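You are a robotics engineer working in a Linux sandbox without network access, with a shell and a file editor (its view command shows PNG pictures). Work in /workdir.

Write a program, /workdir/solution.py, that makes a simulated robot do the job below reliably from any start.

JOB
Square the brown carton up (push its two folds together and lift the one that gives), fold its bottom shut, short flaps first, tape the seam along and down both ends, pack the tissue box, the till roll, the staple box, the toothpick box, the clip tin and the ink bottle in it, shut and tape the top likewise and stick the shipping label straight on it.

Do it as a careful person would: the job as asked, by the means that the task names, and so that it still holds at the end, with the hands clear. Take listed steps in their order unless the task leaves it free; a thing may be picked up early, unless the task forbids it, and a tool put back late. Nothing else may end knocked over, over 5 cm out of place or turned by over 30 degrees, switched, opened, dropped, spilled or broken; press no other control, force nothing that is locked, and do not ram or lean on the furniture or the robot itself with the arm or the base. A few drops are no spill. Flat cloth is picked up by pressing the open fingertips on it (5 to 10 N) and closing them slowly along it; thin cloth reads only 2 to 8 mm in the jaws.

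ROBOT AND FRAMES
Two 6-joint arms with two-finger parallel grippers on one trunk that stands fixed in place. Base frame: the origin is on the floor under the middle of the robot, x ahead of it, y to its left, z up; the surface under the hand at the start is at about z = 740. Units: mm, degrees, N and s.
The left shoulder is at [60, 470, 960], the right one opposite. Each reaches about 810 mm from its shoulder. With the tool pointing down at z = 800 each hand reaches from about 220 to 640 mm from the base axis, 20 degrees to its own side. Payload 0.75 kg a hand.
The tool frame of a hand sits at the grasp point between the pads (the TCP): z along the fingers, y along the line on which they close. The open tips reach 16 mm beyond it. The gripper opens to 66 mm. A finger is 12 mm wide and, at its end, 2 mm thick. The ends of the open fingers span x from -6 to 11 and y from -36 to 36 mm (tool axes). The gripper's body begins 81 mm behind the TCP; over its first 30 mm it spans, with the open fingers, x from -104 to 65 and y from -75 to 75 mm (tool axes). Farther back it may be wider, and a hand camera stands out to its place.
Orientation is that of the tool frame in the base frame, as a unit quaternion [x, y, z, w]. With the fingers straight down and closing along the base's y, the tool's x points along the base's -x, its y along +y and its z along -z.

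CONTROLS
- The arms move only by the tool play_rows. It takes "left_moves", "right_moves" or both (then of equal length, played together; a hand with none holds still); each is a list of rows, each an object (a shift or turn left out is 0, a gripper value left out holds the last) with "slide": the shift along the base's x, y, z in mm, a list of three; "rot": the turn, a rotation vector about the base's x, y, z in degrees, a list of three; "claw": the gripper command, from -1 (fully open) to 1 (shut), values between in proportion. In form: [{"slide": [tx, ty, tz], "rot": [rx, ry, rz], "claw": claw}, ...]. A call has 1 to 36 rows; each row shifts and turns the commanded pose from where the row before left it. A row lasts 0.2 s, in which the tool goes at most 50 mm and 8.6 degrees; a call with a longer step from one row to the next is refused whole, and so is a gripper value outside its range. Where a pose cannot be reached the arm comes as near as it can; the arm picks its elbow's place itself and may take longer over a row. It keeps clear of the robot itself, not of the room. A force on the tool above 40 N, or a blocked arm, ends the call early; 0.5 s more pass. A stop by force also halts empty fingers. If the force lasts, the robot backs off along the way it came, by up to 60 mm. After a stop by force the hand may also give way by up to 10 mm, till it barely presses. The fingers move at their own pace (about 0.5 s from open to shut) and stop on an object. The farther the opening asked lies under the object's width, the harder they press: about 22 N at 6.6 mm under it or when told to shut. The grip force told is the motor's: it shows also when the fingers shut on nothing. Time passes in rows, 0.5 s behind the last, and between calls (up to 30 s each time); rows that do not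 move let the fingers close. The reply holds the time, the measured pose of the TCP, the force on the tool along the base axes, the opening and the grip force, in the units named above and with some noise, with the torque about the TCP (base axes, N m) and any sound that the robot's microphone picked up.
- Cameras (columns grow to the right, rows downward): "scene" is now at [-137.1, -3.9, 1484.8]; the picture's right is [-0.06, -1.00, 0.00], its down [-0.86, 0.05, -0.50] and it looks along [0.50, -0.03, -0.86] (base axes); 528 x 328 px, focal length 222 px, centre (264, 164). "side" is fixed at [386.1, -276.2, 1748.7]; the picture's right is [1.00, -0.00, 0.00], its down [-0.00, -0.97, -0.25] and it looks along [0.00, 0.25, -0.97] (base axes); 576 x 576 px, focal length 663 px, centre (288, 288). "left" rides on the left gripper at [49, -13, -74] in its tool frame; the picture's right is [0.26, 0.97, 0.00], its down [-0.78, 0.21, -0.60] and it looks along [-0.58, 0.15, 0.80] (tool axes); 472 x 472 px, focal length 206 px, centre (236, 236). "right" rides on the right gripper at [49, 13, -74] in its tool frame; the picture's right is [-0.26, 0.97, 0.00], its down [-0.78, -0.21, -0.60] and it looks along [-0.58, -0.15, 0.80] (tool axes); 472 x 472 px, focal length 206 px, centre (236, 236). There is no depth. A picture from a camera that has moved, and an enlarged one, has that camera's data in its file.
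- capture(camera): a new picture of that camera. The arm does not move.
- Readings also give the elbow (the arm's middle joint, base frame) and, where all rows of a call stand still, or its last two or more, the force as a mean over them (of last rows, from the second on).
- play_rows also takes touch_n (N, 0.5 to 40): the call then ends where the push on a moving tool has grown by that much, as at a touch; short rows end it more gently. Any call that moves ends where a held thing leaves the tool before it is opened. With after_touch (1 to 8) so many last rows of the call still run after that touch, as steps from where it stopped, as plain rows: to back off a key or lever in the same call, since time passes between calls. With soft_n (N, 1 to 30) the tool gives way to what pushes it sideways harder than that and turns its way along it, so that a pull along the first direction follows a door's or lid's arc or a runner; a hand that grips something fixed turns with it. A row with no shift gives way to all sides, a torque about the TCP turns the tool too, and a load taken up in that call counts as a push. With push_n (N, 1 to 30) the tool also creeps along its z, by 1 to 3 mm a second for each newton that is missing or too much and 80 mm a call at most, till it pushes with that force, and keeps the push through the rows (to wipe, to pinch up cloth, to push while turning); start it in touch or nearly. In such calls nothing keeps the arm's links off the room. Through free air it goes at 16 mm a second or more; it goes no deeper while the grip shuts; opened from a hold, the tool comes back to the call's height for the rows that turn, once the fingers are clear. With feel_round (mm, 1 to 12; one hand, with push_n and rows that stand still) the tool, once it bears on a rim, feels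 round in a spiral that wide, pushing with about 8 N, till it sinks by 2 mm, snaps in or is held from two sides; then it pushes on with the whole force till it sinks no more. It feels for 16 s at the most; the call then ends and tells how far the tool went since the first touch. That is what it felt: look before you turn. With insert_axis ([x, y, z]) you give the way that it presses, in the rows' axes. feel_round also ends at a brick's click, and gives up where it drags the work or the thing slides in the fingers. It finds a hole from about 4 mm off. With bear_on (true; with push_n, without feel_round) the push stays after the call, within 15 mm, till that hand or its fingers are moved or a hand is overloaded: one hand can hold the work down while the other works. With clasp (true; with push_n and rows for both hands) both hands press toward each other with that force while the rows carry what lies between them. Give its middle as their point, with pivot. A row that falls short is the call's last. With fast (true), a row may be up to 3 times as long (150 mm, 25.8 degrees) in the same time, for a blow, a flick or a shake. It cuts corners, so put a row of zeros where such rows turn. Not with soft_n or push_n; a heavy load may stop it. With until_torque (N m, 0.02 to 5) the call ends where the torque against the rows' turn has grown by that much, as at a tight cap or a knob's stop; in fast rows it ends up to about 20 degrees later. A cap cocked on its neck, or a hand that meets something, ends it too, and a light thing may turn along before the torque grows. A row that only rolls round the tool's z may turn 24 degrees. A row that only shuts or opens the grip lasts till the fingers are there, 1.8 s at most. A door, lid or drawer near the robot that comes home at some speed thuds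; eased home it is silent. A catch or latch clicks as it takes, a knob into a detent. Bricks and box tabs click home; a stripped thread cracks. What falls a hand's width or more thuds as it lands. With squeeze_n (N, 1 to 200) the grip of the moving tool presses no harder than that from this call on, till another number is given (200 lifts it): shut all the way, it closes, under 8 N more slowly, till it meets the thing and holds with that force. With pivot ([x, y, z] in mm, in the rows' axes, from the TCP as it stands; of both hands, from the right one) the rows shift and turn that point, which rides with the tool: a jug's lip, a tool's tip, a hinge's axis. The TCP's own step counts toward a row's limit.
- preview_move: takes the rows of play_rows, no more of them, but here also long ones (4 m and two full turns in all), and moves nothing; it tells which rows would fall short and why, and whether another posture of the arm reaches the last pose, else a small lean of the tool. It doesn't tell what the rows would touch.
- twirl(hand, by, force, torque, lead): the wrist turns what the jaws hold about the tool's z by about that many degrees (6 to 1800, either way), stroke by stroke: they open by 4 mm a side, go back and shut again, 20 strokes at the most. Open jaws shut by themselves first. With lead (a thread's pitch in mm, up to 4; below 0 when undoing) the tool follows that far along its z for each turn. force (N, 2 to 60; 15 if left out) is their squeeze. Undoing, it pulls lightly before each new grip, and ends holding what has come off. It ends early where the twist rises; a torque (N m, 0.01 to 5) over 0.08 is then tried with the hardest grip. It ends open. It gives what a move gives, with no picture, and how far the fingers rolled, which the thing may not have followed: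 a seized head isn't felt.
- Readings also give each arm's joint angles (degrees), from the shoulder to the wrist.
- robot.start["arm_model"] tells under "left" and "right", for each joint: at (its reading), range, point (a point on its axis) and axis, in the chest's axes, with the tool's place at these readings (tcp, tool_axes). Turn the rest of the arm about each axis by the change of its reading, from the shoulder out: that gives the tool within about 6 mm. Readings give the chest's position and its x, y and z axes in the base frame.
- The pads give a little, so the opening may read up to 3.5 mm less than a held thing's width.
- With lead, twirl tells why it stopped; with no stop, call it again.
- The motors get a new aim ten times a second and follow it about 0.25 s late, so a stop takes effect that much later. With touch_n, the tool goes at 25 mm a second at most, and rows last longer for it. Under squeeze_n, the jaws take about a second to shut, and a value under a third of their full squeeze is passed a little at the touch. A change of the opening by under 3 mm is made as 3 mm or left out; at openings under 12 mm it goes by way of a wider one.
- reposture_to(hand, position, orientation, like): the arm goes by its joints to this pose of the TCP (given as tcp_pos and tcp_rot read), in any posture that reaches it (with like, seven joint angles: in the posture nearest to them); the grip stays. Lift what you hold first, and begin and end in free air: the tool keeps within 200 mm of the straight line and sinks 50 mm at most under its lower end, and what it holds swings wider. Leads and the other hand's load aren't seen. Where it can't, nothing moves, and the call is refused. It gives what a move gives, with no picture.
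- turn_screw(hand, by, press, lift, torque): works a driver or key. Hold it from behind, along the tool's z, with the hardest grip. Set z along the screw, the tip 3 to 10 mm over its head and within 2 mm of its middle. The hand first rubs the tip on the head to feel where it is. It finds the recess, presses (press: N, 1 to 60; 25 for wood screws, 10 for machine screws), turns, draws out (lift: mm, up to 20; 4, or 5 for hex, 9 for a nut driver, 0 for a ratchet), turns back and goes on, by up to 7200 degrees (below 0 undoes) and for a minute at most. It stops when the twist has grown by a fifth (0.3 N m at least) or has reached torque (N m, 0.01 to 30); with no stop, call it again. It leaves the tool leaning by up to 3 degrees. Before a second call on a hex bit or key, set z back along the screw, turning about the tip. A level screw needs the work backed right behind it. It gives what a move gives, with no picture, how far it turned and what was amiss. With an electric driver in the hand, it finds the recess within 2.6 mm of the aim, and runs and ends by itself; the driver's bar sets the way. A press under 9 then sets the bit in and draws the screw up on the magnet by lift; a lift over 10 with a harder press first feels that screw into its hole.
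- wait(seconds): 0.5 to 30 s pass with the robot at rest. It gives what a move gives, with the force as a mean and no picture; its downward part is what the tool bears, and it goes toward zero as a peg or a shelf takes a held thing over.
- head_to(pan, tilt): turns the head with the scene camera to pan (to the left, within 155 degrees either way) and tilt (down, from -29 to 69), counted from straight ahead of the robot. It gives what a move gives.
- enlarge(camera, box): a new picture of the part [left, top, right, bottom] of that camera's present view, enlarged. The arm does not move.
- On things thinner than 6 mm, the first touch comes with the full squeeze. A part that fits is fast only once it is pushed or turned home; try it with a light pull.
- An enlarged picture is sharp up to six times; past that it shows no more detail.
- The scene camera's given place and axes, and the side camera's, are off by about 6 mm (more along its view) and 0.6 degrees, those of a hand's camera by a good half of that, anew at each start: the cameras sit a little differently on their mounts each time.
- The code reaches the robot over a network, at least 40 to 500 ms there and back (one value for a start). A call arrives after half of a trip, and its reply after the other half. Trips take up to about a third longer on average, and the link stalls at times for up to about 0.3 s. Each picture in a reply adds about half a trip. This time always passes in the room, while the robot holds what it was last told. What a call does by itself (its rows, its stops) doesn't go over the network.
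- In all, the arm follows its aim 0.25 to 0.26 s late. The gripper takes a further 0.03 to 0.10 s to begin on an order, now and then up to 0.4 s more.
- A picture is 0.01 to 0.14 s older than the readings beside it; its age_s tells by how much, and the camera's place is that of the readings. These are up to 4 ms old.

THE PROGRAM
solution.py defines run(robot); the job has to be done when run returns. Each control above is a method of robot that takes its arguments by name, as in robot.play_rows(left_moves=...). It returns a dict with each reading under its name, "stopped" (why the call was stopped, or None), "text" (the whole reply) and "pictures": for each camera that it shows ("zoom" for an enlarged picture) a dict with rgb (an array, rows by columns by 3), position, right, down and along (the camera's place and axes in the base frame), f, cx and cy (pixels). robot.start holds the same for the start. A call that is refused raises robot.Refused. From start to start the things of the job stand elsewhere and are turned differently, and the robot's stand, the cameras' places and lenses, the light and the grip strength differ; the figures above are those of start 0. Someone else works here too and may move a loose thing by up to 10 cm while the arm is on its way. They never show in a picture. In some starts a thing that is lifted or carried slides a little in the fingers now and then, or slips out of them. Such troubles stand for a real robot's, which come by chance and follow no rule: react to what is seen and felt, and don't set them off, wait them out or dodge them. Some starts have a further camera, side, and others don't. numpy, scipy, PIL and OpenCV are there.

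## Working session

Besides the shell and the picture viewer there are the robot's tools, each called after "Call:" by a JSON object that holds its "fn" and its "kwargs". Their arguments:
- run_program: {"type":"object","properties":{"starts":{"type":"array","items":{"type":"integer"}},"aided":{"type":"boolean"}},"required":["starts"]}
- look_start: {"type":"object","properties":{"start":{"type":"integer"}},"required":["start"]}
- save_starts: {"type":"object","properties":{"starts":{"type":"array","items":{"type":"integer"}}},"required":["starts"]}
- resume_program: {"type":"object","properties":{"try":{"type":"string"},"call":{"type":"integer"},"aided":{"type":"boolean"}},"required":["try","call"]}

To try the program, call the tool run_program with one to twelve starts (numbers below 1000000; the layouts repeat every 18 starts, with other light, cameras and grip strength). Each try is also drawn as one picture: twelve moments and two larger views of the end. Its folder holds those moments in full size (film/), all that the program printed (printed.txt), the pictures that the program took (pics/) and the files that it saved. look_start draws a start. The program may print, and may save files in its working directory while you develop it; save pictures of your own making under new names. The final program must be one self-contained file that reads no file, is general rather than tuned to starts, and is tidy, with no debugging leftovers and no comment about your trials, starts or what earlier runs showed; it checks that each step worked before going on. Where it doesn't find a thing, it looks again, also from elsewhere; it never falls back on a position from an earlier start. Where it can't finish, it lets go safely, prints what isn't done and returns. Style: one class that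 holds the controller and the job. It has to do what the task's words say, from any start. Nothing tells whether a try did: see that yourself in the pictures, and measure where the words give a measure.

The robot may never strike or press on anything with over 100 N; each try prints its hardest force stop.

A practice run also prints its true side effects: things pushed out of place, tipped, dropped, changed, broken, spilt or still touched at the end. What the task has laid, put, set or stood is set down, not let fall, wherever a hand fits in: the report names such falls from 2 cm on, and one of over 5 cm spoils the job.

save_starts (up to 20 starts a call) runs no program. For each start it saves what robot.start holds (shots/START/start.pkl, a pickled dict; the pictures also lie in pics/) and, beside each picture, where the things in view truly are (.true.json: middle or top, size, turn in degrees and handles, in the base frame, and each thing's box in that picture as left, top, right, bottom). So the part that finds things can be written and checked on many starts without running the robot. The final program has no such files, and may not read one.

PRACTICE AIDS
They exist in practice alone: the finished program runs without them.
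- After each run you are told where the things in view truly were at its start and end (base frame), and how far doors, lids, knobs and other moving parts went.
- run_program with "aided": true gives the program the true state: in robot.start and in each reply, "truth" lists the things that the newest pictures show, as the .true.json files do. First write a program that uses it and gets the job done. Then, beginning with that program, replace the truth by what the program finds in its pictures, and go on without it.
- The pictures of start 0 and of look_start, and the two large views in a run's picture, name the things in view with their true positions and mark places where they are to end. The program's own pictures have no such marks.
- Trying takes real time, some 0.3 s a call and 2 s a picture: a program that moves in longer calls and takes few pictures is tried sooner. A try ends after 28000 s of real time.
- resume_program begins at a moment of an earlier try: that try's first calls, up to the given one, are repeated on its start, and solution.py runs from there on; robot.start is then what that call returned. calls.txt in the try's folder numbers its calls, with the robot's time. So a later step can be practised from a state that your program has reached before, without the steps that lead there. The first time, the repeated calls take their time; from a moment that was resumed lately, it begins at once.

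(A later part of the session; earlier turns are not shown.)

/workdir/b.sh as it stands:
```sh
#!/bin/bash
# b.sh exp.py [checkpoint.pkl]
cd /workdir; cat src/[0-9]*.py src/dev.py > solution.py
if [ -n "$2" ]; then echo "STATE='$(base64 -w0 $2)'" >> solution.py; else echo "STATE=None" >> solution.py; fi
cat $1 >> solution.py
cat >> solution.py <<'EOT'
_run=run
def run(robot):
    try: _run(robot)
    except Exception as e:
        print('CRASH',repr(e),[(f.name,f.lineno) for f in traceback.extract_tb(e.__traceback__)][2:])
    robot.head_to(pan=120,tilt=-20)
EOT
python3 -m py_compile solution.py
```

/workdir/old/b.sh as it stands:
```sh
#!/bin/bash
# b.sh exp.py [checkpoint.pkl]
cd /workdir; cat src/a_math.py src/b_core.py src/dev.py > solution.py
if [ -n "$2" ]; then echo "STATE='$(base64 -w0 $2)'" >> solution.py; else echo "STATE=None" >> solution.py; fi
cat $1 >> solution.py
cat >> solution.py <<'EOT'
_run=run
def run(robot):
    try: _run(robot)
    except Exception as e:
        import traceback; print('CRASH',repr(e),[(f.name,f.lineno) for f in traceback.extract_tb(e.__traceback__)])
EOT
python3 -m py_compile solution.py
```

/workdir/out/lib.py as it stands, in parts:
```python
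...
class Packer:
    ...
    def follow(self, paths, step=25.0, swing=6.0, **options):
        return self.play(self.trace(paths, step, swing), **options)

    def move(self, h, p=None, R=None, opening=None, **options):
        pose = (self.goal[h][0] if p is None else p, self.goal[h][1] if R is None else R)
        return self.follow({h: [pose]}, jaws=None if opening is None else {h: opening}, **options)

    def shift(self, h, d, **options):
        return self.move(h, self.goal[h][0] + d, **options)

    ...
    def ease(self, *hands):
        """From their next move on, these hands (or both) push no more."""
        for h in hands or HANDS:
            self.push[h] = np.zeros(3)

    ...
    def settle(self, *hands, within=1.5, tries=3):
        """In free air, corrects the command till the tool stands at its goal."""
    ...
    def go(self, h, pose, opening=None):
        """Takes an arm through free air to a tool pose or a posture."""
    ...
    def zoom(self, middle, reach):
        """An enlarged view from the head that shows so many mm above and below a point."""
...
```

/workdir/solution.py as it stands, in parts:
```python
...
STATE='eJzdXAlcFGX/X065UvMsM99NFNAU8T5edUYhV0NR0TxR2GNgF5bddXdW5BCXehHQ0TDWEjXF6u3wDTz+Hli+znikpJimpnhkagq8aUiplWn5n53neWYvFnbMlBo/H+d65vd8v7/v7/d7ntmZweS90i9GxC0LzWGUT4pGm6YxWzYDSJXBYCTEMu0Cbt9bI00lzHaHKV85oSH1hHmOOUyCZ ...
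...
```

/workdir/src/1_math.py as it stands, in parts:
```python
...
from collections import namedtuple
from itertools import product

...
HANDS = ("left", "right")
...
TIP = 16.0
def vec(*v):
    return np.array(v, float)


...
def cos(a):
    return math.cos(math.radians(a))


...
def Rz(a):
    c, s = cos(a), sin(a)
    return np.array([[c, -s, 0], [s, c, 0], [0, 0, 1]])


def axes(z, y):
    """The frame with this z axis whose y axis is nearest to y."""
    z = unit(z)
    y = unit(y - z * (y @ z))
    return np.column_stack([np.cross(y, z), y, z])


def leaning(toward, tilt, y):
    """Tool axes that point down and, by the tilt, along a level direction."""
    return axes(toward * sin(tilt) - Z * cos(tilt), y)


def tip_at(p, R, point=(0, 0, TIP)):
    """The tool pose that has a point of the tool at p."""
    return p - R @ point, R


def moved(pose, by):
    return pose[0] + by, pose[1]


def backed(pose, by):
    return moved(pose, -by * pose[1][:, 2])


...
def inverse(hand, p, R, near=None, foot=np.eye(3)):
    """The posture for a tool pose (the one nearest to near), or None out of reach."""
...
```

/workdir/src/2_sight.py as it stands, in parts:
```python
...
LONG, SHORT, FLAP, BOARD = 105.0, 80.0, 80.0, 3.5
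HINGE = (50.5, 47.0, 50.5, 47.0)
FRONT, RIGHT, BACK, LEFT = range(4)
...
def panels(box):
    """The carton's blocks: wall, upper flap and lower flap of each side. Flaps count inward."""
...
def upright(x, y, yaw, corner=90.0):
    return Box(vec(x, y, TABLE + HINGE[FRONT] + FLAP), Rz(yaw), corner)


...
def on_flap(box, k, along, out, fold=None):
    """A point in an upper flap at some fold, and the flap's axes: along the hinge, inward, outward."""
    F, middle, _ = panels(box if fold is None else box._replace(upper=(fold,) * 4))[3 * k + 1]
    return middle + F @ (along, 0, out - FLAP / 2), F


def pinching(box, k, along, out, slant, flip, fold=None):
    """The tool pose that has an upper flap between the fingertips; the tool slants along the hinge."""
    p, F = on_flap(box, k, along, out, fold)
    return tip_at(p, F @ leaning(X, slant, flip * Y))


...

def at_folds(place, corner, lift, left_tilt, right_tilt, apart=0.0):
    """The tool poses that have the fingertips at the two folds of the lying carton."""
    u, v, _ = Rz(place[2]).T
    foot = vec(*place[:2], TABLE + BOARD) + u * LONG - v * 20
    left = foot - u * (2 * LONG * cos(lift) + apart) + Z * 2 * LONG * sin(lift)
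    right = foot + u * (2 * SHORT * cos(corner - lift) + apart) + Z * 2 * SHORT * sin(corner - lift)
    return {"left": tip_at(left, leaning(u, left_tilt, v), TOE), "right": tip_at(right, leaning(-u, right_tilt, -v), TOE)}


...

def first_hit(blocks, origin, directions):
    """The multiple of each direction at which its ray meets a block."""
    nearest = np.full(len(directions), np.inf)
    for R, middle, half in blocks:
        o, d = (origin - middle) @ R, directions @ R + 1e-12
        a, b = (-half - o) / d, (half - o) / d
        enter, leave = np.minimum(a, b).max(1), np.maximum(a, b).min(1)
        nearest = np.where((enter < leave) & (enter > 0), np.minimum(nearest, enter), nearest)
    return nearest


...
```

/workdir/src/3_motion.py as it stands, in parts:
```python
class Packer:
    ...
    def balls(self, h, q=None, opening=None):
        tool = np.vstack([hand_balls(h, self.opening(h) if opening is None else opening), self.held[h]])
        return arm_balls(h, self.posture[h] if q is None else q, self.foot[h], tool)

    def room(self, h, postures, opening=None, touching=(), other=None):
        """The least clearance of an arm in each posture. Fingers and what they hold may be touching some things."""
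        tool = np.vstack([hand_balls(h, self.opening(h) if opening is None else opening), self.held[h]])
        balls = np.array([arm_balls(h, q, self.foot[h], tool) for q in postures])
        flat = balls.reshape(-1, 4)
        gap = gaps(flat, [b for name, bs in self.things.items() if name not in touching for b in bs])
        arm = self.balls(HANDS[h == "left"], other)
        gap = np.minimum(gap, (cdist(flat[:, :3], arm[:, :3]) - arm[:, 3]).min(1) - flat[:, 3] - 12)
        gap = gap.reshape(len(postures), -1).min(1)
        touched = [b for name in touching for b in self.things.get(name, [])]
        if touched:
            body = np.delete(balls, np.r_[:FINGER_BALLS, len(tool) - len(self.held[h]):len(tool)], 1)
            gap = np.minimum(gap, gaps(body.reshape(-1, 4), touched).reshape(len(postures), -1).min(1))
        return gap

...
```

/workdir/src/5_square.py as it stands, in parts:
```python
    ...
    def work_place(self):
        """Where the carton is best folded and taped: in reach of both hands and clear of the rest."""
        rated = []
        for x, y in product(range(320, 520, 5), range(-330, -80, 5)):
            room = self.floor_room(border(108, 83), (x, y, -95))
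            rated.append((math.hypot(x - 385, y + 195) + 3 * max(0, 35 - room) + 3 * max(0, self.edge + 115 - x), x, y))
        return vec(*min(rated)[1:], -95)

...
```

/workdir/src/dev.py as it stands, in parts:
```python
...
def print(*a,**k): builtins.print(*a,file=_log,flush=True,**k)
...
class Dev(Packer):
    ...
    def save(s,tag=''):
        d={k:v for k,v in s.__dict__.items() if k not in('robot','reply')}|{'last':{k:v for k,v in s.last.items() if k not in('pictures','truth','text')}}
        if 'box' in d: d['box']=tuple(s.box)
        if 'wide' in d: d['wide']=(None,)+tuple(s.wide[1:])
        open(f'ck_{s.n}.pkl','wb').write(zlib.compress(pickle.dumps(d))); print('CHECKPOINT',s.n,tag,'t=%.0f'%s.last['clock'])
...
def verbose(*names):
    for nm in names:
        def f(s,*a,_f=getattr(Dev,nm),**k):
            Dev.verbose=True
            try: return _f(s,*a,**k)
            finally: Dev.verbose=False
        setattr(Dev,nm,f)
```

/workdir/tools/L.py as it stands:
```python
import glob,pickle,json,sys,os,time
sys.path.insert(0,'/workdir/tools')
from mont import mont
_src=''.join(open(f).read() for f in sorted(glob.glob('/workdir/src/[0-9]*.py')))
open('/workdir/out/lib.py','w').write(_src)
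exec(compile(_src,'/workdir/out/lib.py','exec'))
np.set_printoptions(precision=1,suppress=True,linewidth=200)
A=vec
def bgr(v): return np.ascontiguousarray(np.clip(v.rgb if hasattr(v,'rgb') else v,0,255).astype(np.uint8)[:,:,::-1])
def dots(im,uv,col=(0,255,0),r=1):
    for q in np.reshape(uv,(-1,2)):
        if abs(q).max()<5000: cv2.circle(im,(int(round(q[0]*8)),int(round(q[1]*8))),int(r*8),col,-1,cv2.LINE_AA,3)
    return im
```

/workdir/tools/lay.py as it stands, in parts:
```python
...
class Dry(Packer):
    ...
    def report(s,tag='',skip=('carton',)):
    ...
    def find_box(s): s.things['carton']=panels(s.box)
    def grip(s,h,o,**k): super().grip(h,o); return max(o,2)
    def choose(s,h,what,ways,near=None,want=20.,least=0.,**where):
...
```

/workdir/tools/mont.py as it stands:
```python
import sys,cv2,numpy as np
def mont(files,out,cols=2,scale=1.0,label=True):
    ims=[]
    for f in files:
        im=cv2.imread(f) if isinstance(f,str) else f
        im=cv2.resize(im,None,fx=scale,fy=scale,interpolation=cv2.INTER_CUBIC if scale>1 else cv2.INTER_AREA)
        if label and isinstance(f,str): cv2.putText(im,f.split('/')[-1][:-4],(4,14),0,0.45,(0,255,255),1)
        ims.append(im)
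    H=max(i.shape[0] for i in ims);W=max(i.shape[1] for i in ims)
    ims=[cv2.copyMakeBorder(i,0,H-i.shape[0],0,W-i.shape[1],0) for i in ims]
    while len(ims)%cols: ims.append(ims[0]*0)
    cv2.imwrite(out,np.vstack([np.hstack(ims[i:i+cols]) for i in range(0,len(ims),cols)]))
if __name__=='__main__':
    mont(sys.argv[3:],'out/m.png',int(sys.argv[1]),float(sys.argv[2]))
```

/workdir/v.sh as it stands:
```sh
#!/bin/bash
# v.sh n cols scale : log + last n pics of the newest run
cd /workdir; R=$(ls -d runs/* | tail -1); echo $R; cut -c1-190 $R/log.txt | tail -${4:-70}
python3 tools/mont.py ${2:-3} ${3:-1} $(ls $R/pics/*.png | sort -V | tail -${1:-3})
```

```bash
cd /workdir && ./v.sh 1 1 1
```

```text
runs/062_start10
[147] box [ 379 -192  874] yaw -94 off [-6  3  3] [-1  1  1] corner 75 [0 1 1 0] [0 0 0 0]
[149] box [ 379 -201  874] yaw -94 off [ 0 -9  0] [ 0 -1  0] corner 80 [0 1 0 0] [0 0 0 0]
[151] box [ 378 -199  873] yaw -93 off [ 0  2 -1] [0 0 0] corner 80 [0 1 0 0] [0 0 0 0]
[153] box [ 378 -201  873] yaw -94 off [ 0 -2  0] [0 0 0] corner 82 [0 1 0 0] [0 0 0 0]
[157] box [ 378 -203  872] yaw -93 off [ 0 -2 -1] [1 0 0] corner 82 [0 1 0 0] [0 0 0 0]
CHECKPOINT 157  t=300
```

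```bash
cd /workdir && cat > src/6_fold.py <<'EOF'

    # ---- folding the flaps ----

    def on_top(self, along, across, up=0.0):
        """A point counted from the middle of the carton's shut top."""
        return self.box.middle + self.box.R @ vec(along, across, HINGE[FRONT] + BOARD + up)

    def behind_flap(self, k, along, out, fold):
        p, F = on_flap(self.box, k, along, out, fold)
        return p - 3 * F[:, 1]

    def expect(self, *upper):
        self.box = self.box._replace(upper=upper)
        self.things["carton"] = panels(self.box)

    def fold_short_flaps(self):
        """Both hands fold a short flap each; the right hand's open jaws then hold both down."""
        (u, v, _), now = self.box.R.T, self.box.upper
        self.point = {h: vec(0, 0, TIP) for h in HANDS}
        self.expect(now[FRONT], 106, now[BACK], 106)
        ways = []
        for tilt in (0, 8):
            poses = [tip_at(self.behind_flap(RIGHT, 0, 58 + fold / 8, fold), leaning(-u, tilt, -u), (0, -34, TIP))
                     for fold in (now[RIGHT] - 16, now[RIGHT], 52, 64, 72, 78, 92, 104)]
            ways.append((tilt, poses, poses))
        right = self.choose("right", "the right short flap", ways, opening=66, touching=("carton",))
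        ways = []
        for tilt, aside, flip in product((35, 40, 45, 50), (0, 10, 20), (1, -1)):
            poses = [tip_at(self.behind_flap(LEFT, 0, 58 - fold / 6, fold), Rz(aside) @ leaning(u, tilt, flip * v))
                     for fold in (now[LEFT] - 16, now[LEFT], 58, 80, 95, 106, 106, 106)]
            ways.append((tilt / 3 + aside / 3, poses, poses))
        left = self.choose("left", "the left short flap", ways, opening=16, touching=("carton",), least=-3,
                           other=self.inverse("right", *right[-1]))
        self.expect(*now)
        self.go("right", moved(right[0], 50 * Z), 66)
        self.go("left", backed(left[0], 40), 16)
        self.follow({"left": left[:1], "right": right[:1]}, step=15)
        self.settle(*HANDS, within=2.5)
        self.follow({"left": left[1:], "right": right[1:]}, step=8)
        self.expect(now[FRONT], 104, now[BACK], 104)
        self.follow({"left": [left[3], left[0], backed(left[0], 40)]}, step=15)

    def fold_long_flaps(self):
        """The left hand bends the near flap over the short ones; the right hand folds the far one and presses both down."""
        (u, v, _), now = self.box.R.T, self.box.upper
        self.expect(90, 90, now[BACK], 90)
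        ways = []
        for slant, along, flip in product((54, 58, 62, 66, 70), (-55, -65), (1, -1)):
            poses = [pinching(self.box, FRONT, along, 55, slant, flip, fold) for fold in (now[FRONT], 15, 30, 45, 58)]
            ways.append((abs(slant - 58) / 3, poses, poses))
        left = self.choose("left", "the near long flap", ways, opening=4, touching=("carton",), least=-3)
        self.expect(*now)
        self.go("left", moved(left[0], 45 * Z - 20 * u), 30)
        self.settle("left", within=2.5)
        self.move("left", *left[0], step=12)
        self.grip("left", 0)
        self.push["left"] = -7 * Z
        self.follow({"left": left[1:]}, step=8)
        self.expect(58, 88, now[BACK], 88)
        self.shift("right", 125 * Z + 15 * u)
        R = leaning(-u, 20, v)
        right = [tip_at(self.behind_flap(BACK, -25, 68, fold), R, (0, 34, TIP)) for fold in (now[BACK] - 14, 10, 30, 50, 66)]
        self.follow({"right": [moved(right[0], 40 * Z), right[0]]})
        self.push["left"] = 2 * v - 7 * Z
        self.follow({"left": left[-1:] * 4, "right": right[1:]}, step=8)
        self.ease()
        self.grip("left", 16)
        self.move("left", *backed(left[-1], 80), step=15)
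        self.push["right"] = -12 * Z
        self.move("right", *tip_at(self.on_top(25, 0, 2), R), step=8)
        self.expect(90, 90, 90, 90)
EOF
cat > /tmp/t3.py <<'EOF'
exec(open('/workdir/tools/lay.py').read())
for n in (0,3,4,16):
    b=Dry(n); b.box=upright(*b.work_place()); b.find_box()
    for f in (b.fold_short_flaps,b.fold_long_flaps):
        try: f()
        except Trouble as e: print(n,e)
        if b.log: b.report(f.__name__)
EOF
python3 /tmp/t3.py
```

```text
0 fold_short_flaps | l sl 20@44/63 [ 53 50 48 37 53 -57] q2max 108 cl 125 trunk | r sl 38@0/63 [-10 -15 107 1 88 4] q2max 107 cl 163 trunk arms 20@46 
0 fold_long_flaps | l sl 19@25/74 [ 47 51 61 89 63 -50] q2max 87 cl 123 trunk | r sl 42@34/74 [33 8 83 9 84 54] q2max 109 cl 163 trunk arms 25@25 
3 fold_short_flaps | l sl 28@44/63 [ 51 42 59 34 53 -59] q2max 108 cl 135 trunk | r sl 38@0/63 [-10 -15 106 1 88 4] q2max 106 cl 160 trunk arms 8@46 
3 fold_long_flaps | l sl 19@23/72 [ 43 51 57 77 76 -43] q2max 90 cl 123 trunk | r sl 41@31/72 [39 13 76 7 85 54] q2max 103 cl 160 trunk arms 24@23 
4 fold_short_flaps | l sl 18@44/63 [ 50 52 47 39 44 -54] q2max 108 cl 122 trunk | r sl 38@0/63 [-10 -14 105 1 88 3] q2max 105 cl 158 trunk arms 21@53 
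4 fold_long_flaps | l sl 9@23/72 [ 43 61 41 84 67 -39] q2max 78 cl 109 trunk | r sl 38@34/72 [28 18 69 11 88 61] q2max 98 cl 157 trunk arms 25@23 
16 fold_short_flaps | l sl 16@44/63 [ 49 54 43 43 53 -63] q2max 108 cl 97 label f | r sl 38@0/63 [-10 -14 106 1 88 4] q2max 106 cl 160 trunk arms 22@53 
16 fold_long_flaps | l sl 14@24/73 [ 45 56 50 86 66 -44] q2max 82 cl 78 label f | r sl 39@34/73 [30 14 75 10 87 57] q2max 102 cl 160 trunk arms 25@24 
```

```bash
cd /workdir && cat > e.py <<'EOF'
verbose('fold_short_flaps','fold_long_flaps')
def run(robot):
    b=Dev(robot,STATE); b.fold_short_flaps(); b.zoom(b.on_top(0,0),150); b.save(); b.fold_long_flaps(); b.find_box(); b.save()
EOF
./b.sh e.py runs/061_start10/ck_149.pkl
```

```text
(no output)
```

Call:
{"fn": "resume_program", "kwargs": {"try": "061_start10", "call": 149, "aided": true}}

```text
start 10: the program ran to its end; ended at 335 s after 22 calls; force stops 0; side effects: tc carton left bottom is still touched; picture: runs/063_start10/film.png
truly, at the start (base frame, mm): tissue box middle [453.0, 236.0, 768.0], turned 7.0 degrees; brown carton inside top [436.0, -119.0, 823.0], turned -101.0 degrees; till roll middle [473.0, 81.0, 776.0], turned -83.0 degrees; staple box middle [357.0, 224.0, 761.0], turned 7.0 degrees; toothpick box middle [377.0, 69.0, 763.0], turned 7.0 degrees; clip tin middle [367.0, 146.0, 762.0], turned -83.0 degrees; ink bottle middle [463.0, 159.0, 779.0], turned -83.0 degrees; shipping label middle [577.0, 173.0, 823.0], turned -83.0 degrees; brown carton left bottom flap middle [399.0, -86.0, 748.0], turned to 0.0 degrees (shut 90.0, open 0.0); brown carton front bottom flap middle [390.0, -110.0, 742.0], turned to 0.0 degrees (shut 90.0, open 0.0); goods board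 middle [498.0, 163.0, 744.0], turned -83.0 degrees; brown carton left wall middle [485.0, -103.0, 748.0], turned to 2.0 degrees (shut 90.0, open 0.0); brown carton back bottom flap middle [359.0, -267.0, 751.0], turned to 0.0 degrees (shut 90.0, open 0.0); brown carton back wall middle [449.0, -285.0, 751.0], turned to 178.0 degrees (shut 90.0, open 0.0); label feeder middle [603.0, 176.0, 785.0], turned -83.0 degrees; brown carton left top flap middle [570.0, -120.0, 748.0], turned to 0.0 degrees (shut 90.0, open 0.0)
truly, at the end (base frame, mm): brown carton middle [325.0, -24.0, 922.0], turned -85.0 degrees; tissue box middle [453.0, 238.0, 768.0], turned 7.0 degrees; brown carton inside top [413.0, -8.0, 947.0], turned -85.0 degrees; till roll middle [472.0, 83.0, 776.0], turned -83.0 degrees; staple box middle [357.0, 227.0, 761.0], turned 7.0 degrees; toothpick box middle [375.0, 72.0, 763.0], turned 7.0 degrees; clip tin middle [366.0, 150.0, 762.0], turned -83.0 degrees; ink bottle middle [462.0, 161.0, 779.0], turned -83.0 degrees; shipping label middle [577.0, 174.0, 823.0], turned -83.0 degrees; brown carton front bottom flap middle [331.0, 5.0, 1007.0], turned to -15.3 degrees (shut 90.0, open 0.0); brown carton left bottom flap middle [407.0, 53.0, 935.0], turned to 81.8 degrees (shut 90.0, open 0.0); brown carton right top flap middle [400.0, -157.0, 861.0], turned to -1.1 degrees (shut 90.0, open 0.0); brown carton right bottom flap middle [430.0, -102.0, 1024.0], turned to -5.2 degrees (shut 90.0, open 0.0); brown carton right wall middle [415.0, -128.0, 941.0], turned to 86.4 degrees (shut 90.0, open 0.0); brown carton back bottom flap middle [506.0, 1.0, 977.0], turned to -5.7 degrees (shut 90.0, open 0.0); brown carton back wall middle [486.0,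 -29.0, 893.0], turned to 93.6 degrees (shut 90.0, open 0.0)
truly, parts that move: brown carton left bottom flap turns from 90 (shut) to 0 (open) degrees: 0 at the start, -1.9 to 81.8 on the way, 81.8 at the end; brown carton front bottom flap turns from 90 (shut) to 0 (open) degrees: 0 at the start, -33.1 to 0.4 on the way, -15.3 at the end; brown carton left wall turns from 90 (shut) to 0 (open) degrees: 2 at the start, 2 to 85.7 on the way, 85.7 at the end; brown carton back bottom flap turns from 90 (shut) to 0 (open) degrees: 0 at the start, -17.1 to 0.5 on the way, -5.7 at the end; brown carton back wall turns from 90 (shut) to 0 (open) degrees: 178 at the start, 93.6 to 178 on the way, 93.6 at the end; brown carton left top flap turns from 90 (shut) to 0 (open) degrees: 0 at the start, 0 to 0 on the way, 0 at the end; brown carton right bottom flap turns from 90 (shut) to 0 (open) degrees: 0.7 at the start, -17 to 1.5 on the way, -5.2 at the end; brown carton right wall turns from 90 (shut) to 0 (open) degrees: 79.4 at the start, 28.4 to 86.4 on the way, 86.4 at the end
```

```bash
cd /workdir && ./v.sh 2 2 1
```

```text
runs/063_start10
[153]  | l e=[-2  0  1] r=0 f=[ 2 -4 -2] op=16 | r e=[-3  1  0] r=1 f=[-1 -1 -1] op=66
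       [ 301 -165  871] yaw=-93 tilt=90 Bb=0 Bw=106 Fb=0 Lb=0 Lw=74 Rb=1 Rw=74 
[156]  | l e=[18  5 29] r=4 f=[  3 -11 -11] op=15 | r e=[ 3 -2  7] r=1 f=[ 1  2 -7] op=65
       [ 289 -127  873] yaw=-51 tilt=92 Bb=-17 Bw=152 Fb=-6 Lb=8 Lw=28 Rb=2 Rw=28 
[157]  | l e=[-2  0 -6] r=1 f=[-2  5  4] op=16
       [ 291 -116  886] yaw=-51 tilt=76 Bb=-6 Bw=114 Fb=-2 Lb=-2 Lw=66 Rb=1 Rw=66 
CHECKPOINT 158  t=307
[161]  | l e=[ 5  1 25] r=2 f=[ 1 -6 -4] op=29
       [311 -80 880] yaw=-68 tilt=86 Bb=-6 Bw=124 Fb=-14 Lb=19 Rb=-5 Rt=-1 Rw=56 
[163]  | l e=[-1  0 34] r=5 f=[ 1 -2 -5] op=0
       [316 -74 871] yaw=-72 tilt=90 Bb=-6 Bw=109 Fb=-33 Lb=64 Rb=-17 Rt=-1 Rw=71 
[164]  | r e=[ 0  0 -1] r=1 f=[-1 -2  9] op=66
       [316 -77 871] yaw=-72 tilt=90 Bb=-6 Bw=107 Fb=-33 Lb=65 Lw=73 Rb=-5 Rw=73 
[165]  | r e=[ 1 -1  4] r=0 f=[ 1  1 -2] op=66
       [295 -79 872] yaw=-85 tilt=90 Bb=-15 Bw=95 Fb=-20 Lb=79 Lw=85 Rb=-5 Rw=85 
[166]  | l e=[ 1 -2 19] r=4 f=[ 2  0 -3] op=0 | r e=[2 0 3] r=0 f=[ 1  2 -3] op=66
       [296 -80 872] yaw=-85 tilt=90 Bb=-15 Bw=95 Fb=-19 Lb=80 Lw=85 Rb=-5 Rw=85 
[168]  | l e=[-3 -1  1] r=1 f=[0 2 0] op=16
       [326 -25 922] yaw=-85 tilt=101 Bb=-6 Bw=94 Fb=-15 Lb=82 Rb=-5 Rt=-1 Rw=86 
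[169]  | r e=[ -6  -8 -16] r=3 f=[ 0  1 -2] op=66
       [325 -24 922] yaw=-85 tilt=101 Bb=-6 Bw=94 Fb=-15 Lb=82 Rb=-5 Rt=-1 Rw=86 
[170] box [406 -27 908] yaw -85 off [ 28 164  36] [-19  11   7] corner 86 [-15  -5  -6  82] [ 0 -1  0  0]
CHECKPOINT 170  t=332
```

View /workdir/out/m.png

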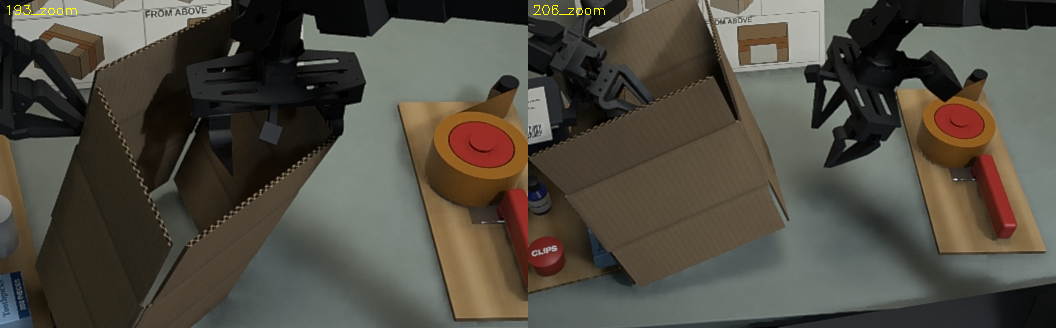

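```bash
cd /workdir && python3 - <<'EOF'
s=open('src/6_fold.py').read()
a=s.index('    def fold_short_flaps'); b=s.index('    def fold_long_flaps')
s=s[:a]+'''    def fold_short_flaps(self):
        """Each hand folds a short flap with a pad, which squares the carton; the right hand's open jaws then hold both."""
        (u, v, _), now, aside = self.box.R.T, self.box.upper, 30 * cos(self.box.corner)
        self.point = {h: vec(0, 0, TIP) for h in HANDS}
        self.box = self.box._replace(corner=90.0)
        self.expect(now[FRONT], 106, now[BACK], 106)
        right = [tip_at(self.behind_flap(RIGHT, aside * (fold < 60), 58 + fold / 8, fold), axes(-Z, -u), (0, -34, TIP))
                 for fold in (now[RIGHT] - 14, *np.maximum(now[RIGHT], (0, 30, 55, 55, 64, 72, 78, 92, 104)))]
        ways = []
        for tilt, off, flip, spin in product((35, 40, 45, 50), (0, 10), (1, -1), (90, -90)):
            poses, R = [], Rz(off) @ leaning(u, tilt, flip * u)
            for k, fold in enumerate((now[LEFT] - 14, *np.maximum(now[LEFT], (0, 30, 58, 62, 80, 95, 106, 106, 106)))):
                p = self.behind_flap(LEFT, aside * (fold < 60), 60 - fold / 5.5, fold)
                poses.append(tip_at(p, R, (0, -20 * flip, TIP)) if k < 4 else tip_at(p, R @ Rz(spin)))
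            ways.append((tilt / 3 + off / 3, poses, poses))
        left = self.choose("left", "the left short flap", ways, opening=40, touching=("carton",), least=-3,
                           other=self.inverse("right", *right[-1]))
        self.expect(*now)
        self.go("right", moved(right[0], 50 * Z), 66)
        self.go("left", moved(left[0], 45 * Z), 40)
        self.follow({"left": left[:1], "right": right[:1]}, step=15)
        self.settle(*HANDS, within=2.5)
        for k in range(1, len(left)): self.follow({"left": left[k:k+1], "right": right[k:k+1]}, step=8)
        self.expect(now[FRONT], 104, now[BACK], 104)
        self.shift("left", 60 * Z - 70 * u, step=15)

'''+s[b:]
open('src/6_fold.py','w').write(s)
EOF
python3 /tmp/t3.py; ./b.sh e.py runs/061_start10/ck_149.pkl
```

```text
   way 21 room [ 10  -4 -24 -23  -4   0   5   8   8   8] [(48, 'carton'), (134, 'trunk'), (224, 'table')]
0 the left hand finds no way to the left short flap
0 fold_long_flaps | l sl 16@63/84 [ 46 54 55 84 67 136] q2max 107 cl 120 trunk | r sl 13@41/84 [-18 -12 79 0 113 -3] q2max 109 cl 164 trunk arms 85@73 
   way 6 room [  5  -9 -23 -23  -7  -4  -2  -2  -2  -2] [(49, 'carton'), (137, 'trunk'), (225, 'table')]
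3 the left hand finds no way to the left short flap
3 fold_long_flaps | l sl 19@34/84 [ 43 51 57 77 76 137] q2max 107 cl 123 trunk | r sl 13@40/84 [-18 -12 79 0 113 -3] q2max 108 cl 161 trunk arms 85@73 
   way 30 room [ 13   0 -22 -26  -3   0   6  12  12  12] [(25, 'carton'), (118, 'trunk'), (204, 'table')]
4 the left hand finds no way to the left short flap
4 fold_long_flaps | l sl 9@36/85 [ 43 61 41 84 67 141] q2max 106 cl 109 trunk | r sl 13@42/85 [-18 -12 79 0 113 -3] q2max 108 cl 157 trunk arms 86@74 
   way 21 room [ 10  -4 -24 -23  -4   0   5   8   8   8] [(48, 'carton'), (125, 'trunk'), (167, 'label feeder')]
16 the left hand finds no way to the left short flap
16 fold_long_flaps | l sl 14@36/85 [ 45 56 50 86 66 136] q2max 107 cl 78 label f | r sl 13@42/85 [-18 -12 79 0 113 -3] q2max 108 cl 160 trunk arms 86@74 
```

Call:
{"fn": "resume_program", "kwargs": {"try": "061_start10", "call": 149, "aided": true}}

```text
start 10: the program ran to its end; ended at 288 s after 1 calls; force stops 0; side effects: none; picture: runs/064_start10/film.png
truly, at the start (base frame, mm): tissue box middle [453.0, 236.0, 768.0], turned 7.0 degrees; brown carton inside top [436.0, -119.0, 823.0], turned -101.0 degrees; till roll middle [473.0, 81.0, 776.0], turned -83.0 degrees; staple box middle [357.0, 224.0, 761.0], turned 7.0 degrees; toothpick box middle [377.0, 69.0, 763.0], turned 7.0 degrees; clip tin middle [367.0, 146.0, 762.0], turned -83.0 degrees; ink bottle middle [463.0, 159.0, 779.0], turned -83.0 degrees; shipping label middle [577.0, 173.0, 823.0], turned -83.0 degrees; brown carton left bottom flap middle [399.0, -86.0, 748.0], turned to 0.0 degrees (shut 90.0, open 0.0); brown carton front bottom flap middle [390.0, -110.0, 742.0], turned to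 0.0 degrees (shut 90.0, open 0.0); goods board middle [498.0, 163.0, 744.0], turned -83.0 degrees; brown carton left wall middle [485.0, -103.0, 748.0], turned to 2.0 degrees (shut 90.0, open 0.0); brown carton back bottom flap middle [359.0, -267.0, 751.0], turned to 0.0 degrees (shut 90.0, open 0.0); brown carton back wall middle [449.0, -285.0, 751.0], turned to 178.0 degrees (shut 90.0, open 0.0); label feeder middle [603.0, 176.0, 785.0], turned -83.0 degrees; brown carton left top flap middle [570.0, -120.0, 748.0], turned to 0.0 degrees (shut 90.0, open 0.0)
truly, at the end (base frame, mm): brown carton middle [301.0, -165.0, 871.0], turned -93.0 degrees; tissue box middle [453.0, 238.0, 768.0], turned 7.0 degrees; brown carton inside top [382.0, -170.0, 916.0], turned -93.0 degrees; till roll middle [472.0, 83.0, 776.0], turned -83.0 degrees; staple box middle [357.0, 227.0, 761.0], turned 7.0 degrees; toothpick box middle [375.0, 72.0, 763.0], turned 7.0 degrees; clip tin middle [366.0, 150.0, 762.0], turned -83.0 degrees; ink bottle middle [462.0, 161.0, 779.0], turned -83.0 degrees; shipping label middle [577.0, 174.0, 823.0], turned -83.0 degrees; brown carton back bottom flap middle [455.0, -217.0, 963.0], turned to 0.5 degrees (shut 90.0, open 0.0); brown carton right bottom flap middle [371.0, -297.0, 959.0], turned to 0.7 degrees (shut 90.0, open 0.0); brown carton back wall middle [456.0, -217.0, 871.0], turned to 105.5 degrees (shut 90.0, open 0.0); brown carton front bottom flap middle [301.0, -165.0, 963.0], turned to 0.3 degrees (shut 90.0, open 0.0); brown carton left bottom flap middle [385.0, -85.0, 959.0], turned to 0.2 degrees (shut 90.0, open 0.0); brown carton right wall middle [371.0, -298.0, 871.0], turned to 74.5 degrees (shut 90.0, open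 0.0); brown carton left wall middle [385.0, -84.0, 871.0], turned to 74.5 degrees (shut 90.0, open 0.0)
truly, parts that move: brown carton left bottom flap turns from 90 (shut) to 0 (open) degrees: 0 at the start, 0 to 0.2 on the way, 0.2 at the end; brown carton front bottom flap turns from 90 (shut) to 0 (open) degrees: 0 at the start, 0 to 0.3 on the way, 0.3 at the end; brown carton left wall turns from 90 (shut) to 0 (open) degrees: 2 at the start, 2 to 74.5 on the way, 74.5 at the end; brown carton back bottom flap turns from 90 (shut) to 0 (open) degrees: 0 at the start, 0 to 0.5 on the way, 0.5 at the end; brown carton back wall turns from 90 (shut) to 0 (open) degrees: 178 at the start, 105.5 to 178 on the way, 105.5 at the end; brown carton left top flap turns from 90 (shut) to 0 (open) degrees: 0 at the start, 0 to 0 on the way, 0 at the end; brown carton right bottom flap turns from 90 (shut) to 0 (open) degrees: 0.7 at the start, 0.7 to 0.7 on the way, 0.7 at the end; brown carton right wall turns from 90 (shut) to 0 (open) degrees: 74.5 at the start, 74.5 to 74.5 on the way, 74.5 at the end
```

```bash
cd /workdir && ./v.sh 2 2 1
```

```text
runs/064_start10
CRASH RuntimeError('the left hand finds no way to the left short flap') [('f', 1166), ('fold_short_flaps', 1004), ('choose', 662)]
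```

View /workdir/out/m.png

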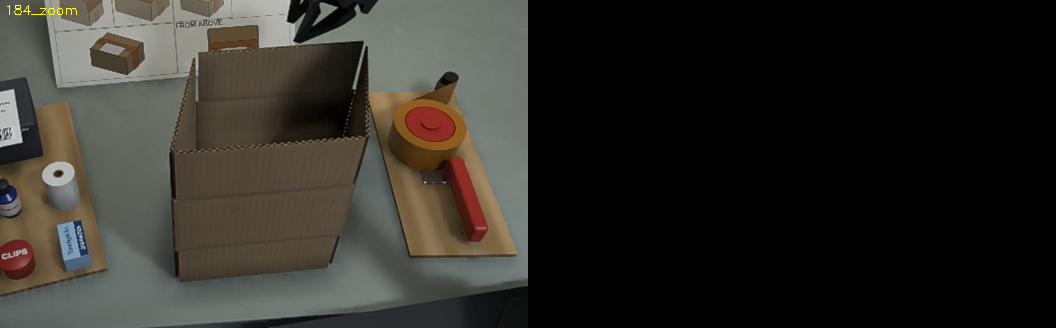

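```bash
cd /workdir && python3 - <<'EOF'
s=open('src/3_motion.py').read()
s=s.replace('''        arm = self.balls(HANDS[h == "left"], other)
        gap = np.minimum(gap, (cdist(flat[:, :3], arm[:, :3]) - arm[:, 3]).min(1) - flat[:, 3] - 12)
        gap = gap.reshape(len(postures), -1).min(1)
''','''        arms = [self.balls(HANDS[h == "left"], q) for q in others or [None]]
        gap = np.minimum(gap.reshape(len(postures), -1).min(1), [apart(a, b) - 12 for a, b in zip(balls, cycle(arms))])
''').replace("touching=(), other=None)","touching=(), others=None)")
open('src/3_motion.py','w').write(s)
s=open('src/1_math.py').read()
s=s.replace("from itertools import product","from itertools import cycle, product")
open('src/1_math.py','w').write(s)
s=open('src/2_sight.py').read()
s=s.replace('''def first_hit(''','''def apart(a, b):
    return (cdist(a[:, :3], b[:, :3]) - a[:, 3:] - b[:, 3]).min()


def first_hit(''').replace("right_tilt, apart=0.0)","right_tilt, off=0.0)").replace("+ apart)","+ off)")
open('src/2_sight.py','w').write(s)
s=open('src/5_square.py').read()
s=s.replace("apart=6","off=6")
open('src/5_square.py','w').write(s)
s=open('src/6_fold.py').read()
s=s.replace('other=self.inverse("right", *right[-1]))','others=[self.inverse("right", *pose) for pose in right])')
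open('src/6_fold.py','w').write(s)
EOF
python3 /tmp/t3.py; ./b.sh e.py runs/061_start10/ck_149.pkl
```

```text
0 fold_short_flaps | l sl 20@40/74 [52 48 44 40 54 33] q2max 108 cl 127 trunk | r sl 37@0/74 [ -9 -15 106 0 89 4] q2max 106 cl 161 trunk arms 14@40 
0 fold_long_flaps | l sl 19@24/73 [ 47 51 61 89 63 -50] q2max 87 cl 123 trunk | r sl 36@32/73 [36 11 78 3 90 52] q2max 109 cl 161 trunk arms 15@24 
3 fold_short_flaps | l sl 30@63/74 [ 48 40 70 53 44 -78] q2max 108 cl 138 trunk | r sl 37@0/74 [-10 -15 106 0 89 4] q2max 106 cl 156 trunk arms 14@40 
3 fold_long_flaps | l sl 19@23/72 [ 43 51 57 77 76 -43] q2max 90 cl 123 trunk | r sl 33@30/72 [42 17 70 1 93 53] q2max 103 cl 156 trunk arms 13@23 
4 fold_short_flaps | l sl 9@42/76 [51 55 33 33 53 45] q2max 108 cl 119 trunk | r sl 37@0/76 [-10 -14 105 0 89 4] q2max 105 cl 155 trunk arms 14@42 
4 fold_long_flaps | l sl 9@23/72 [ 43 61 41 84 67 -39] q2max 78 cl 109 trunk | r sl 32@32/72 [32 21 65 4 94 54] q2max 98 cl 155 trunk arms 15@23 
16 fold_short_flaps | l sl 19@41/76 [52 49 43 34 48 43] q2max 108 cl 98 label f | r sl 37@0/76 [-10 -14 105 0 89 4] q2max 105 cl 157 trunk arms 14@41 
16 fold_long_flaps | l sl 14@23/72 [ 45 56 50 86 66 -44] q2max 82 cl 78 label f | r sl 34@32/72 [33 17 71 4 92 55] q2max 102 cl 157 trunk arms 15@23 
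```

Call:
{"fn": "resume_program", "kwargs": {"try": "061_start10", "call": 149, "aided": true}}

```text
start 10: the program ran to its end; ended at 344 s after 31 calls; force stops 2, the hardest at 45 N; side effects: tc carton right top is still touched; tc carton front top is still touched; tc carton left bottom is still touched; tc carton back bottom is still touched; tc carton right bottom is still touched; picture: runs/065_start10/film.png
truly, at the start (base frame, mm): tissue box middle [453.0, 236.0, 768.0], turned 7.0 degrees; brown carton inside top [436.0, -119.0, 823.0], turned -101.0 degrees; till roll middle [473.0, 81.0, 776.0], turned -83.0 degrees; staple box middle [357.0, 224.0, 761.0], turned 7.0 degrees; toothpick box middle [377.0, 69.0, 763.0], turned 7.0 degrees; clip tin middle [367.0, 146.0, 762.0], turned -83.0 degrees; ink bottle middle [463.0, 159.0, 779.0], turned -83.0 degrees; shipping label middle [577.0, 173.0, 823.0], turned -83.0 degrees; brown carton left bottom flap middle [399.0, -86.0, 748.0], turned to 0.0 degrees (shut 90.0, open 0.0); brown carton front bottom flap middle [390.0, -110.0, 742.0], turned to 0.0 degrees (shut 90.0, open 0.0); goods board middle [498.0, 163.0, 744.0], turned -83.0 degrees; brown carton left wall middle [485.0, -103.0, 748.0], turned to 2.0 degrees (shut 90.0, open 0.0); brown carton back bottom flap middle [359.0, -267.0, 751.0], turned to 0.0 degrees (shut 90.0, open 0.0); brown carton back wall middle [449.0, -285.0, 751.0], turned to 178.0 degrees (shut 90.0, open 0.0); label feeder middle [603.0, 176.0, 785.0], turned -83.0 degrees; brown carton left top flap middle [570.0, -120.0, 748.0], turned to 0.0 degrees (shut 90.0, open 0.0)
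truly, at the end (base frame, mm): brown carton middle [193.0, -133.0, 902.0], turned -109.0 degrees; tissue box middle [453.0, 238.0, 768.0], turned 7.0 degrees; brown carton inside top [278.0, -147.0, 937.0], turned -109.0 degrees; till roll middle [472.0, 83.0, 776.0], turned -83.0 degrees; staple box middle [357.0, 227.0, 761.0], turned 7.0 degrees; toothpick box middle [375.0, 72.0, 763.0], turned 7.0 degrees; clip tin middle [366.0, 150.0, 762.0], turned -83.0 degrees; ink bottle middle [462.0, 161.0, 779.0], turned -83.0 degrees; shipping label middle [577.0, 174.0, 823.0], turned -83.0 degrees; brown carton left bottom flap middle [324.0, -32.0, 923.0], turned to -36.3 degrees (shut 90.0, open 0.0); brown carton back bottom flap middle [349.0, -177.0, 984.0], turned to 9.4 degrees (shut 90.0, open 0.0); brown carton back wall middle [337.0, -211.0, 901.0], turned to 98.5 degrees (shut 90.0, open 0.0); brown carton left wall middle [298.0, -79.0, 859.0], turned to 81.5 degrees (shut 90.0, open 0.0); brown carton right bottom flap middle [250.0, -234.0, 1023.0], turned to 1.0 degrees (shut 90.0, open 0.0); brown carton right wall middle [233.0, -265.0, 943.0], turned to 81.5 degrees (shut 90.0, open 0.0); brown carton front bottom flap middle [210.0, -101.0, 986.0], turned to -1.2 degrees (shut 90.0, open 0.0)
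truly, parts that move: brown carton left bottom flap turns from 90 (shut) to 0 (open) degrees: 0 at the start, -57.9 to 6.2 on the way, -36.3 at the end; brown carton front bottom flap turns from 90 (shut) to 0 (open) degrees: 0 at the start, -3 to 0.3 on the way, -1.2 at the end; brown carton left wall turns from 90 (shut) to 0 (open) degrees: 2 at the start, 2 to 81.5 on the way, 81.5 at the end; brown carton back bottom flap turns from 90 (shut) to 0 (open) degrees: 0 at the start, -4.2 to 9.7 on the way, 9.4 at the end; brown carton back wall turns from 90 (shut) to 0 (open) degrees: 178 at the start, 98.5 to 178 on the way, 98.5 at the end; brown carton left top flap turns from 90 (shut) to 0 (open) degrees: 0 at the start, 0 to 0 on the way, 0 at the end; brown carton right bottom flap turns from 90 (shut) to 0 (open) degrees: 0.7 at the start, -2 to 8.7 on the way, 1 at the end; brown carton right wall turns from 90 (shut) to 0 (open) degrees: 74.5 at the start, 29.6 to 81.5 on the way, 81.5 at the end
```

```bash
cd /workdir && ./v.sh 2 2 1
```

```text
runs/065_start10
[153]  | l e=[-2  0  1] r=0 f=[ 2 -4 -3] op=40 | r e=[-4  1  1] r=1 f=[ 0  0 -4] op=66
       [ 301 -165  871] yaw=-93 tilt=90 Bb=0 Bw=106 Fb=0 Lb=0 Lw=74 Rb=1 Rw=74 
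[156]  | l e=[1 3 0] r=1 f=[ 0 -2 -2] op=41 | r e=[ 0 -3 -1] r=1 f=[-2  0  5] op=66
       [ 299 -161  871] yaw=-93 tilt=90 Bb=0 Bw=105 Fb=0 Lb=2 Lw=75 Rb=2 Rw=75 
[157]  | l e=[2 5 2] r=1 f=[ 2 -7 -4] op=41 | r e=[ 4 -9  1] r=1 f=[-1  2  3] op=66
       [ 255 -160  871] yaw=-67 tilt=90 Bb=-3 Bw=126 Fb=-2 Lb=6 Lw=54 Rb=9 Rw=54 
[158]  | l e=[11  6 12] r=2 f=[  2 -10  -6] op=38 | r e=[ 4 -7  2] r=1 f=[0 3 1] op=66
       [ 282 -126  875] yaw=-62 tilt=93 Bb=-4 Bw=150 Fb=-1 Lb=1 Lw=30 Rb=4 Rw=30 
[159]  | l e=[-1 -6 38] r=4 f=[ 2 -3 -7] op=39 | r e=[ 1 -1  0] r=0 f=[0 1 2] op=66
       [ 264 -125  874] yaw=-62 tilt=92 Bb=1 Bw=138 Fb=-1 Lb=-1 Lw=42 Rb=1 Rw=42 
[160]  | l e=[ 1 -5 55] r=5 f=[  3  -8 -12] op=39 | r e=[ 9 -8  4] r=1 f=[ 2  5 -9] op=66
       [ 266 -125  873] yaw=-63 tilt=91 Bb=1 Bw=138 Fb=-1 Lb=0 Lw=42 Rb=1 Rw=42 
[161]  | l e=[ 6 -7 68] r=7 f=[  4  -9 -14] op=39 | r e=[  9 -11   4] r=1 f=[ 2  5 -8] op=66
       [ 271 -124  873] yaw=-62 tilt=92 Bb=1 Bw=138 Fb=-1 Lb=1 Lw=42 Rb=1 Rw=42 
[162]  | l e=[12 -8 75] r=8 f=[  3  -8 -16] op=39 | r e=[ 8 -9  2] r=1 f=[-1  3 -4] op=66
       [ 275 -120  873] yaw=-63 tilt=92 Bb=3 Bw=136 Fb=-2 Lb=5 Lw=44 Rb=-0 Rw=44 
[163]  | l e=[13 -8 75] r=8 f=[  2  -7 -15] op=39 | r e=[ 8 -8  3] r=1 f=[ 1  4 -7] op=66
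       [ 278 -118  873] yaw=-62 tilt=93 Bb=5 Bw=138 Fb=-3 Lb=6 Rb=-2 Rt=-8 Rw=42 
[164]  | l e=[14 -7 75] r=8 f=[  2  -7 -16] op=39 | r e=[11 -8 11] r=1 f=[  2   5 -14] op=66
       [ 280 -118  873] yaw=-61 tilt=92 Bb=5 Bw=138 Fb=-2 Lb=6 Rb=-2 Rt=-8 Rw=42 
[165]  | l e=[-8 -5  1] r=0 f=[-1  5  4] op=41
       [ 265 -120  871] yaw=-55 tilt=90 Bb=-1 Bw=137 Fb=-1 Lb=-37 Lw=43 Rb=2 Rw=43 
CHECKPOINT 166  t=315
[170]  | l e=[-1 -2  2] r=0 f=[-1  2  2] op=30
       [ 265 -120  871] yaw=-56 tilt=90 Bb=-1 Bw=137 Fb=-1 Lb=-18 Lw=43 Rb=2 Rw=43 
   [172] STOP stopped in row 10 (left hand): the force on the tool passed its limit at 40 N (the readings are from after the
[172]  | l e=[0 0 0] r=0 f=[0 0 0] op=0
       [ 284 -120  871] yaw=-60 tilt=90 Bb=-2 Bw=142 Fb=-1 Lb=-24 Lw=38 Rb=1 Rw=38 
[173]  | r e=[ 13 -11   9] r=2 f=[ 0  4 -2] op=66
       [ 235 -133  872] yaw=-88 tilt=90 Bb=-1 Bw=114 Fb=-1 Lb=-21 Lw=66 Rb=2 Rw=66 
[174]  | r e=[ 13 -10  12] r=1 f=[ 18  15 -19] op=66
       [ 235 -133  872] yaw=-88 tilt=90 Bb=-1 Bw=114 Fb=-1 Lb=-21 Lw=66 Rb=2 Rw=66 
[175]  | l e=[  8  10 -20] r=3 f=[-1  2  0] op=0 | r e=[ 36 -19  34] r=6 f=[ 18  28 -50] op=64
       [ 197 -133  901] yaw=-109 tilt=94 Bb=9 Bw=101 Fb=-1 Lb=-55 Lw=79 Rb=0 Rw=79 
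[177]  | l e=[-4  0 -8] r=1 f=[-1  3  2] op=16
       [ 193 -133  901] yaw=-109 tilt=93 Bb=10 Bw=99 Fb=-1 Lb=-37 Lw=81 Rb=1 Rw=81 
   [178] STOP stopped in row 3 (right hand): the force on the tool passed its limit at 45 N (the readings are from after the
[178]  | r e=[0 0 0] r=0 f=[0 0 0] op=65
       [ 193 -133  902] yaw=-109 tilt=94 Bb=10 Bw=98 Fb=-1 Lb=-36 Lw=82 Rb=1 Rw=82 
[179] box [ 265 -172  902] yaw -109 off [-113   19   30] [-22   8 -16] corner 82 [ -1   1   9 -36] [0 0 0 0]
CHECKPOINT 179  t=341
```

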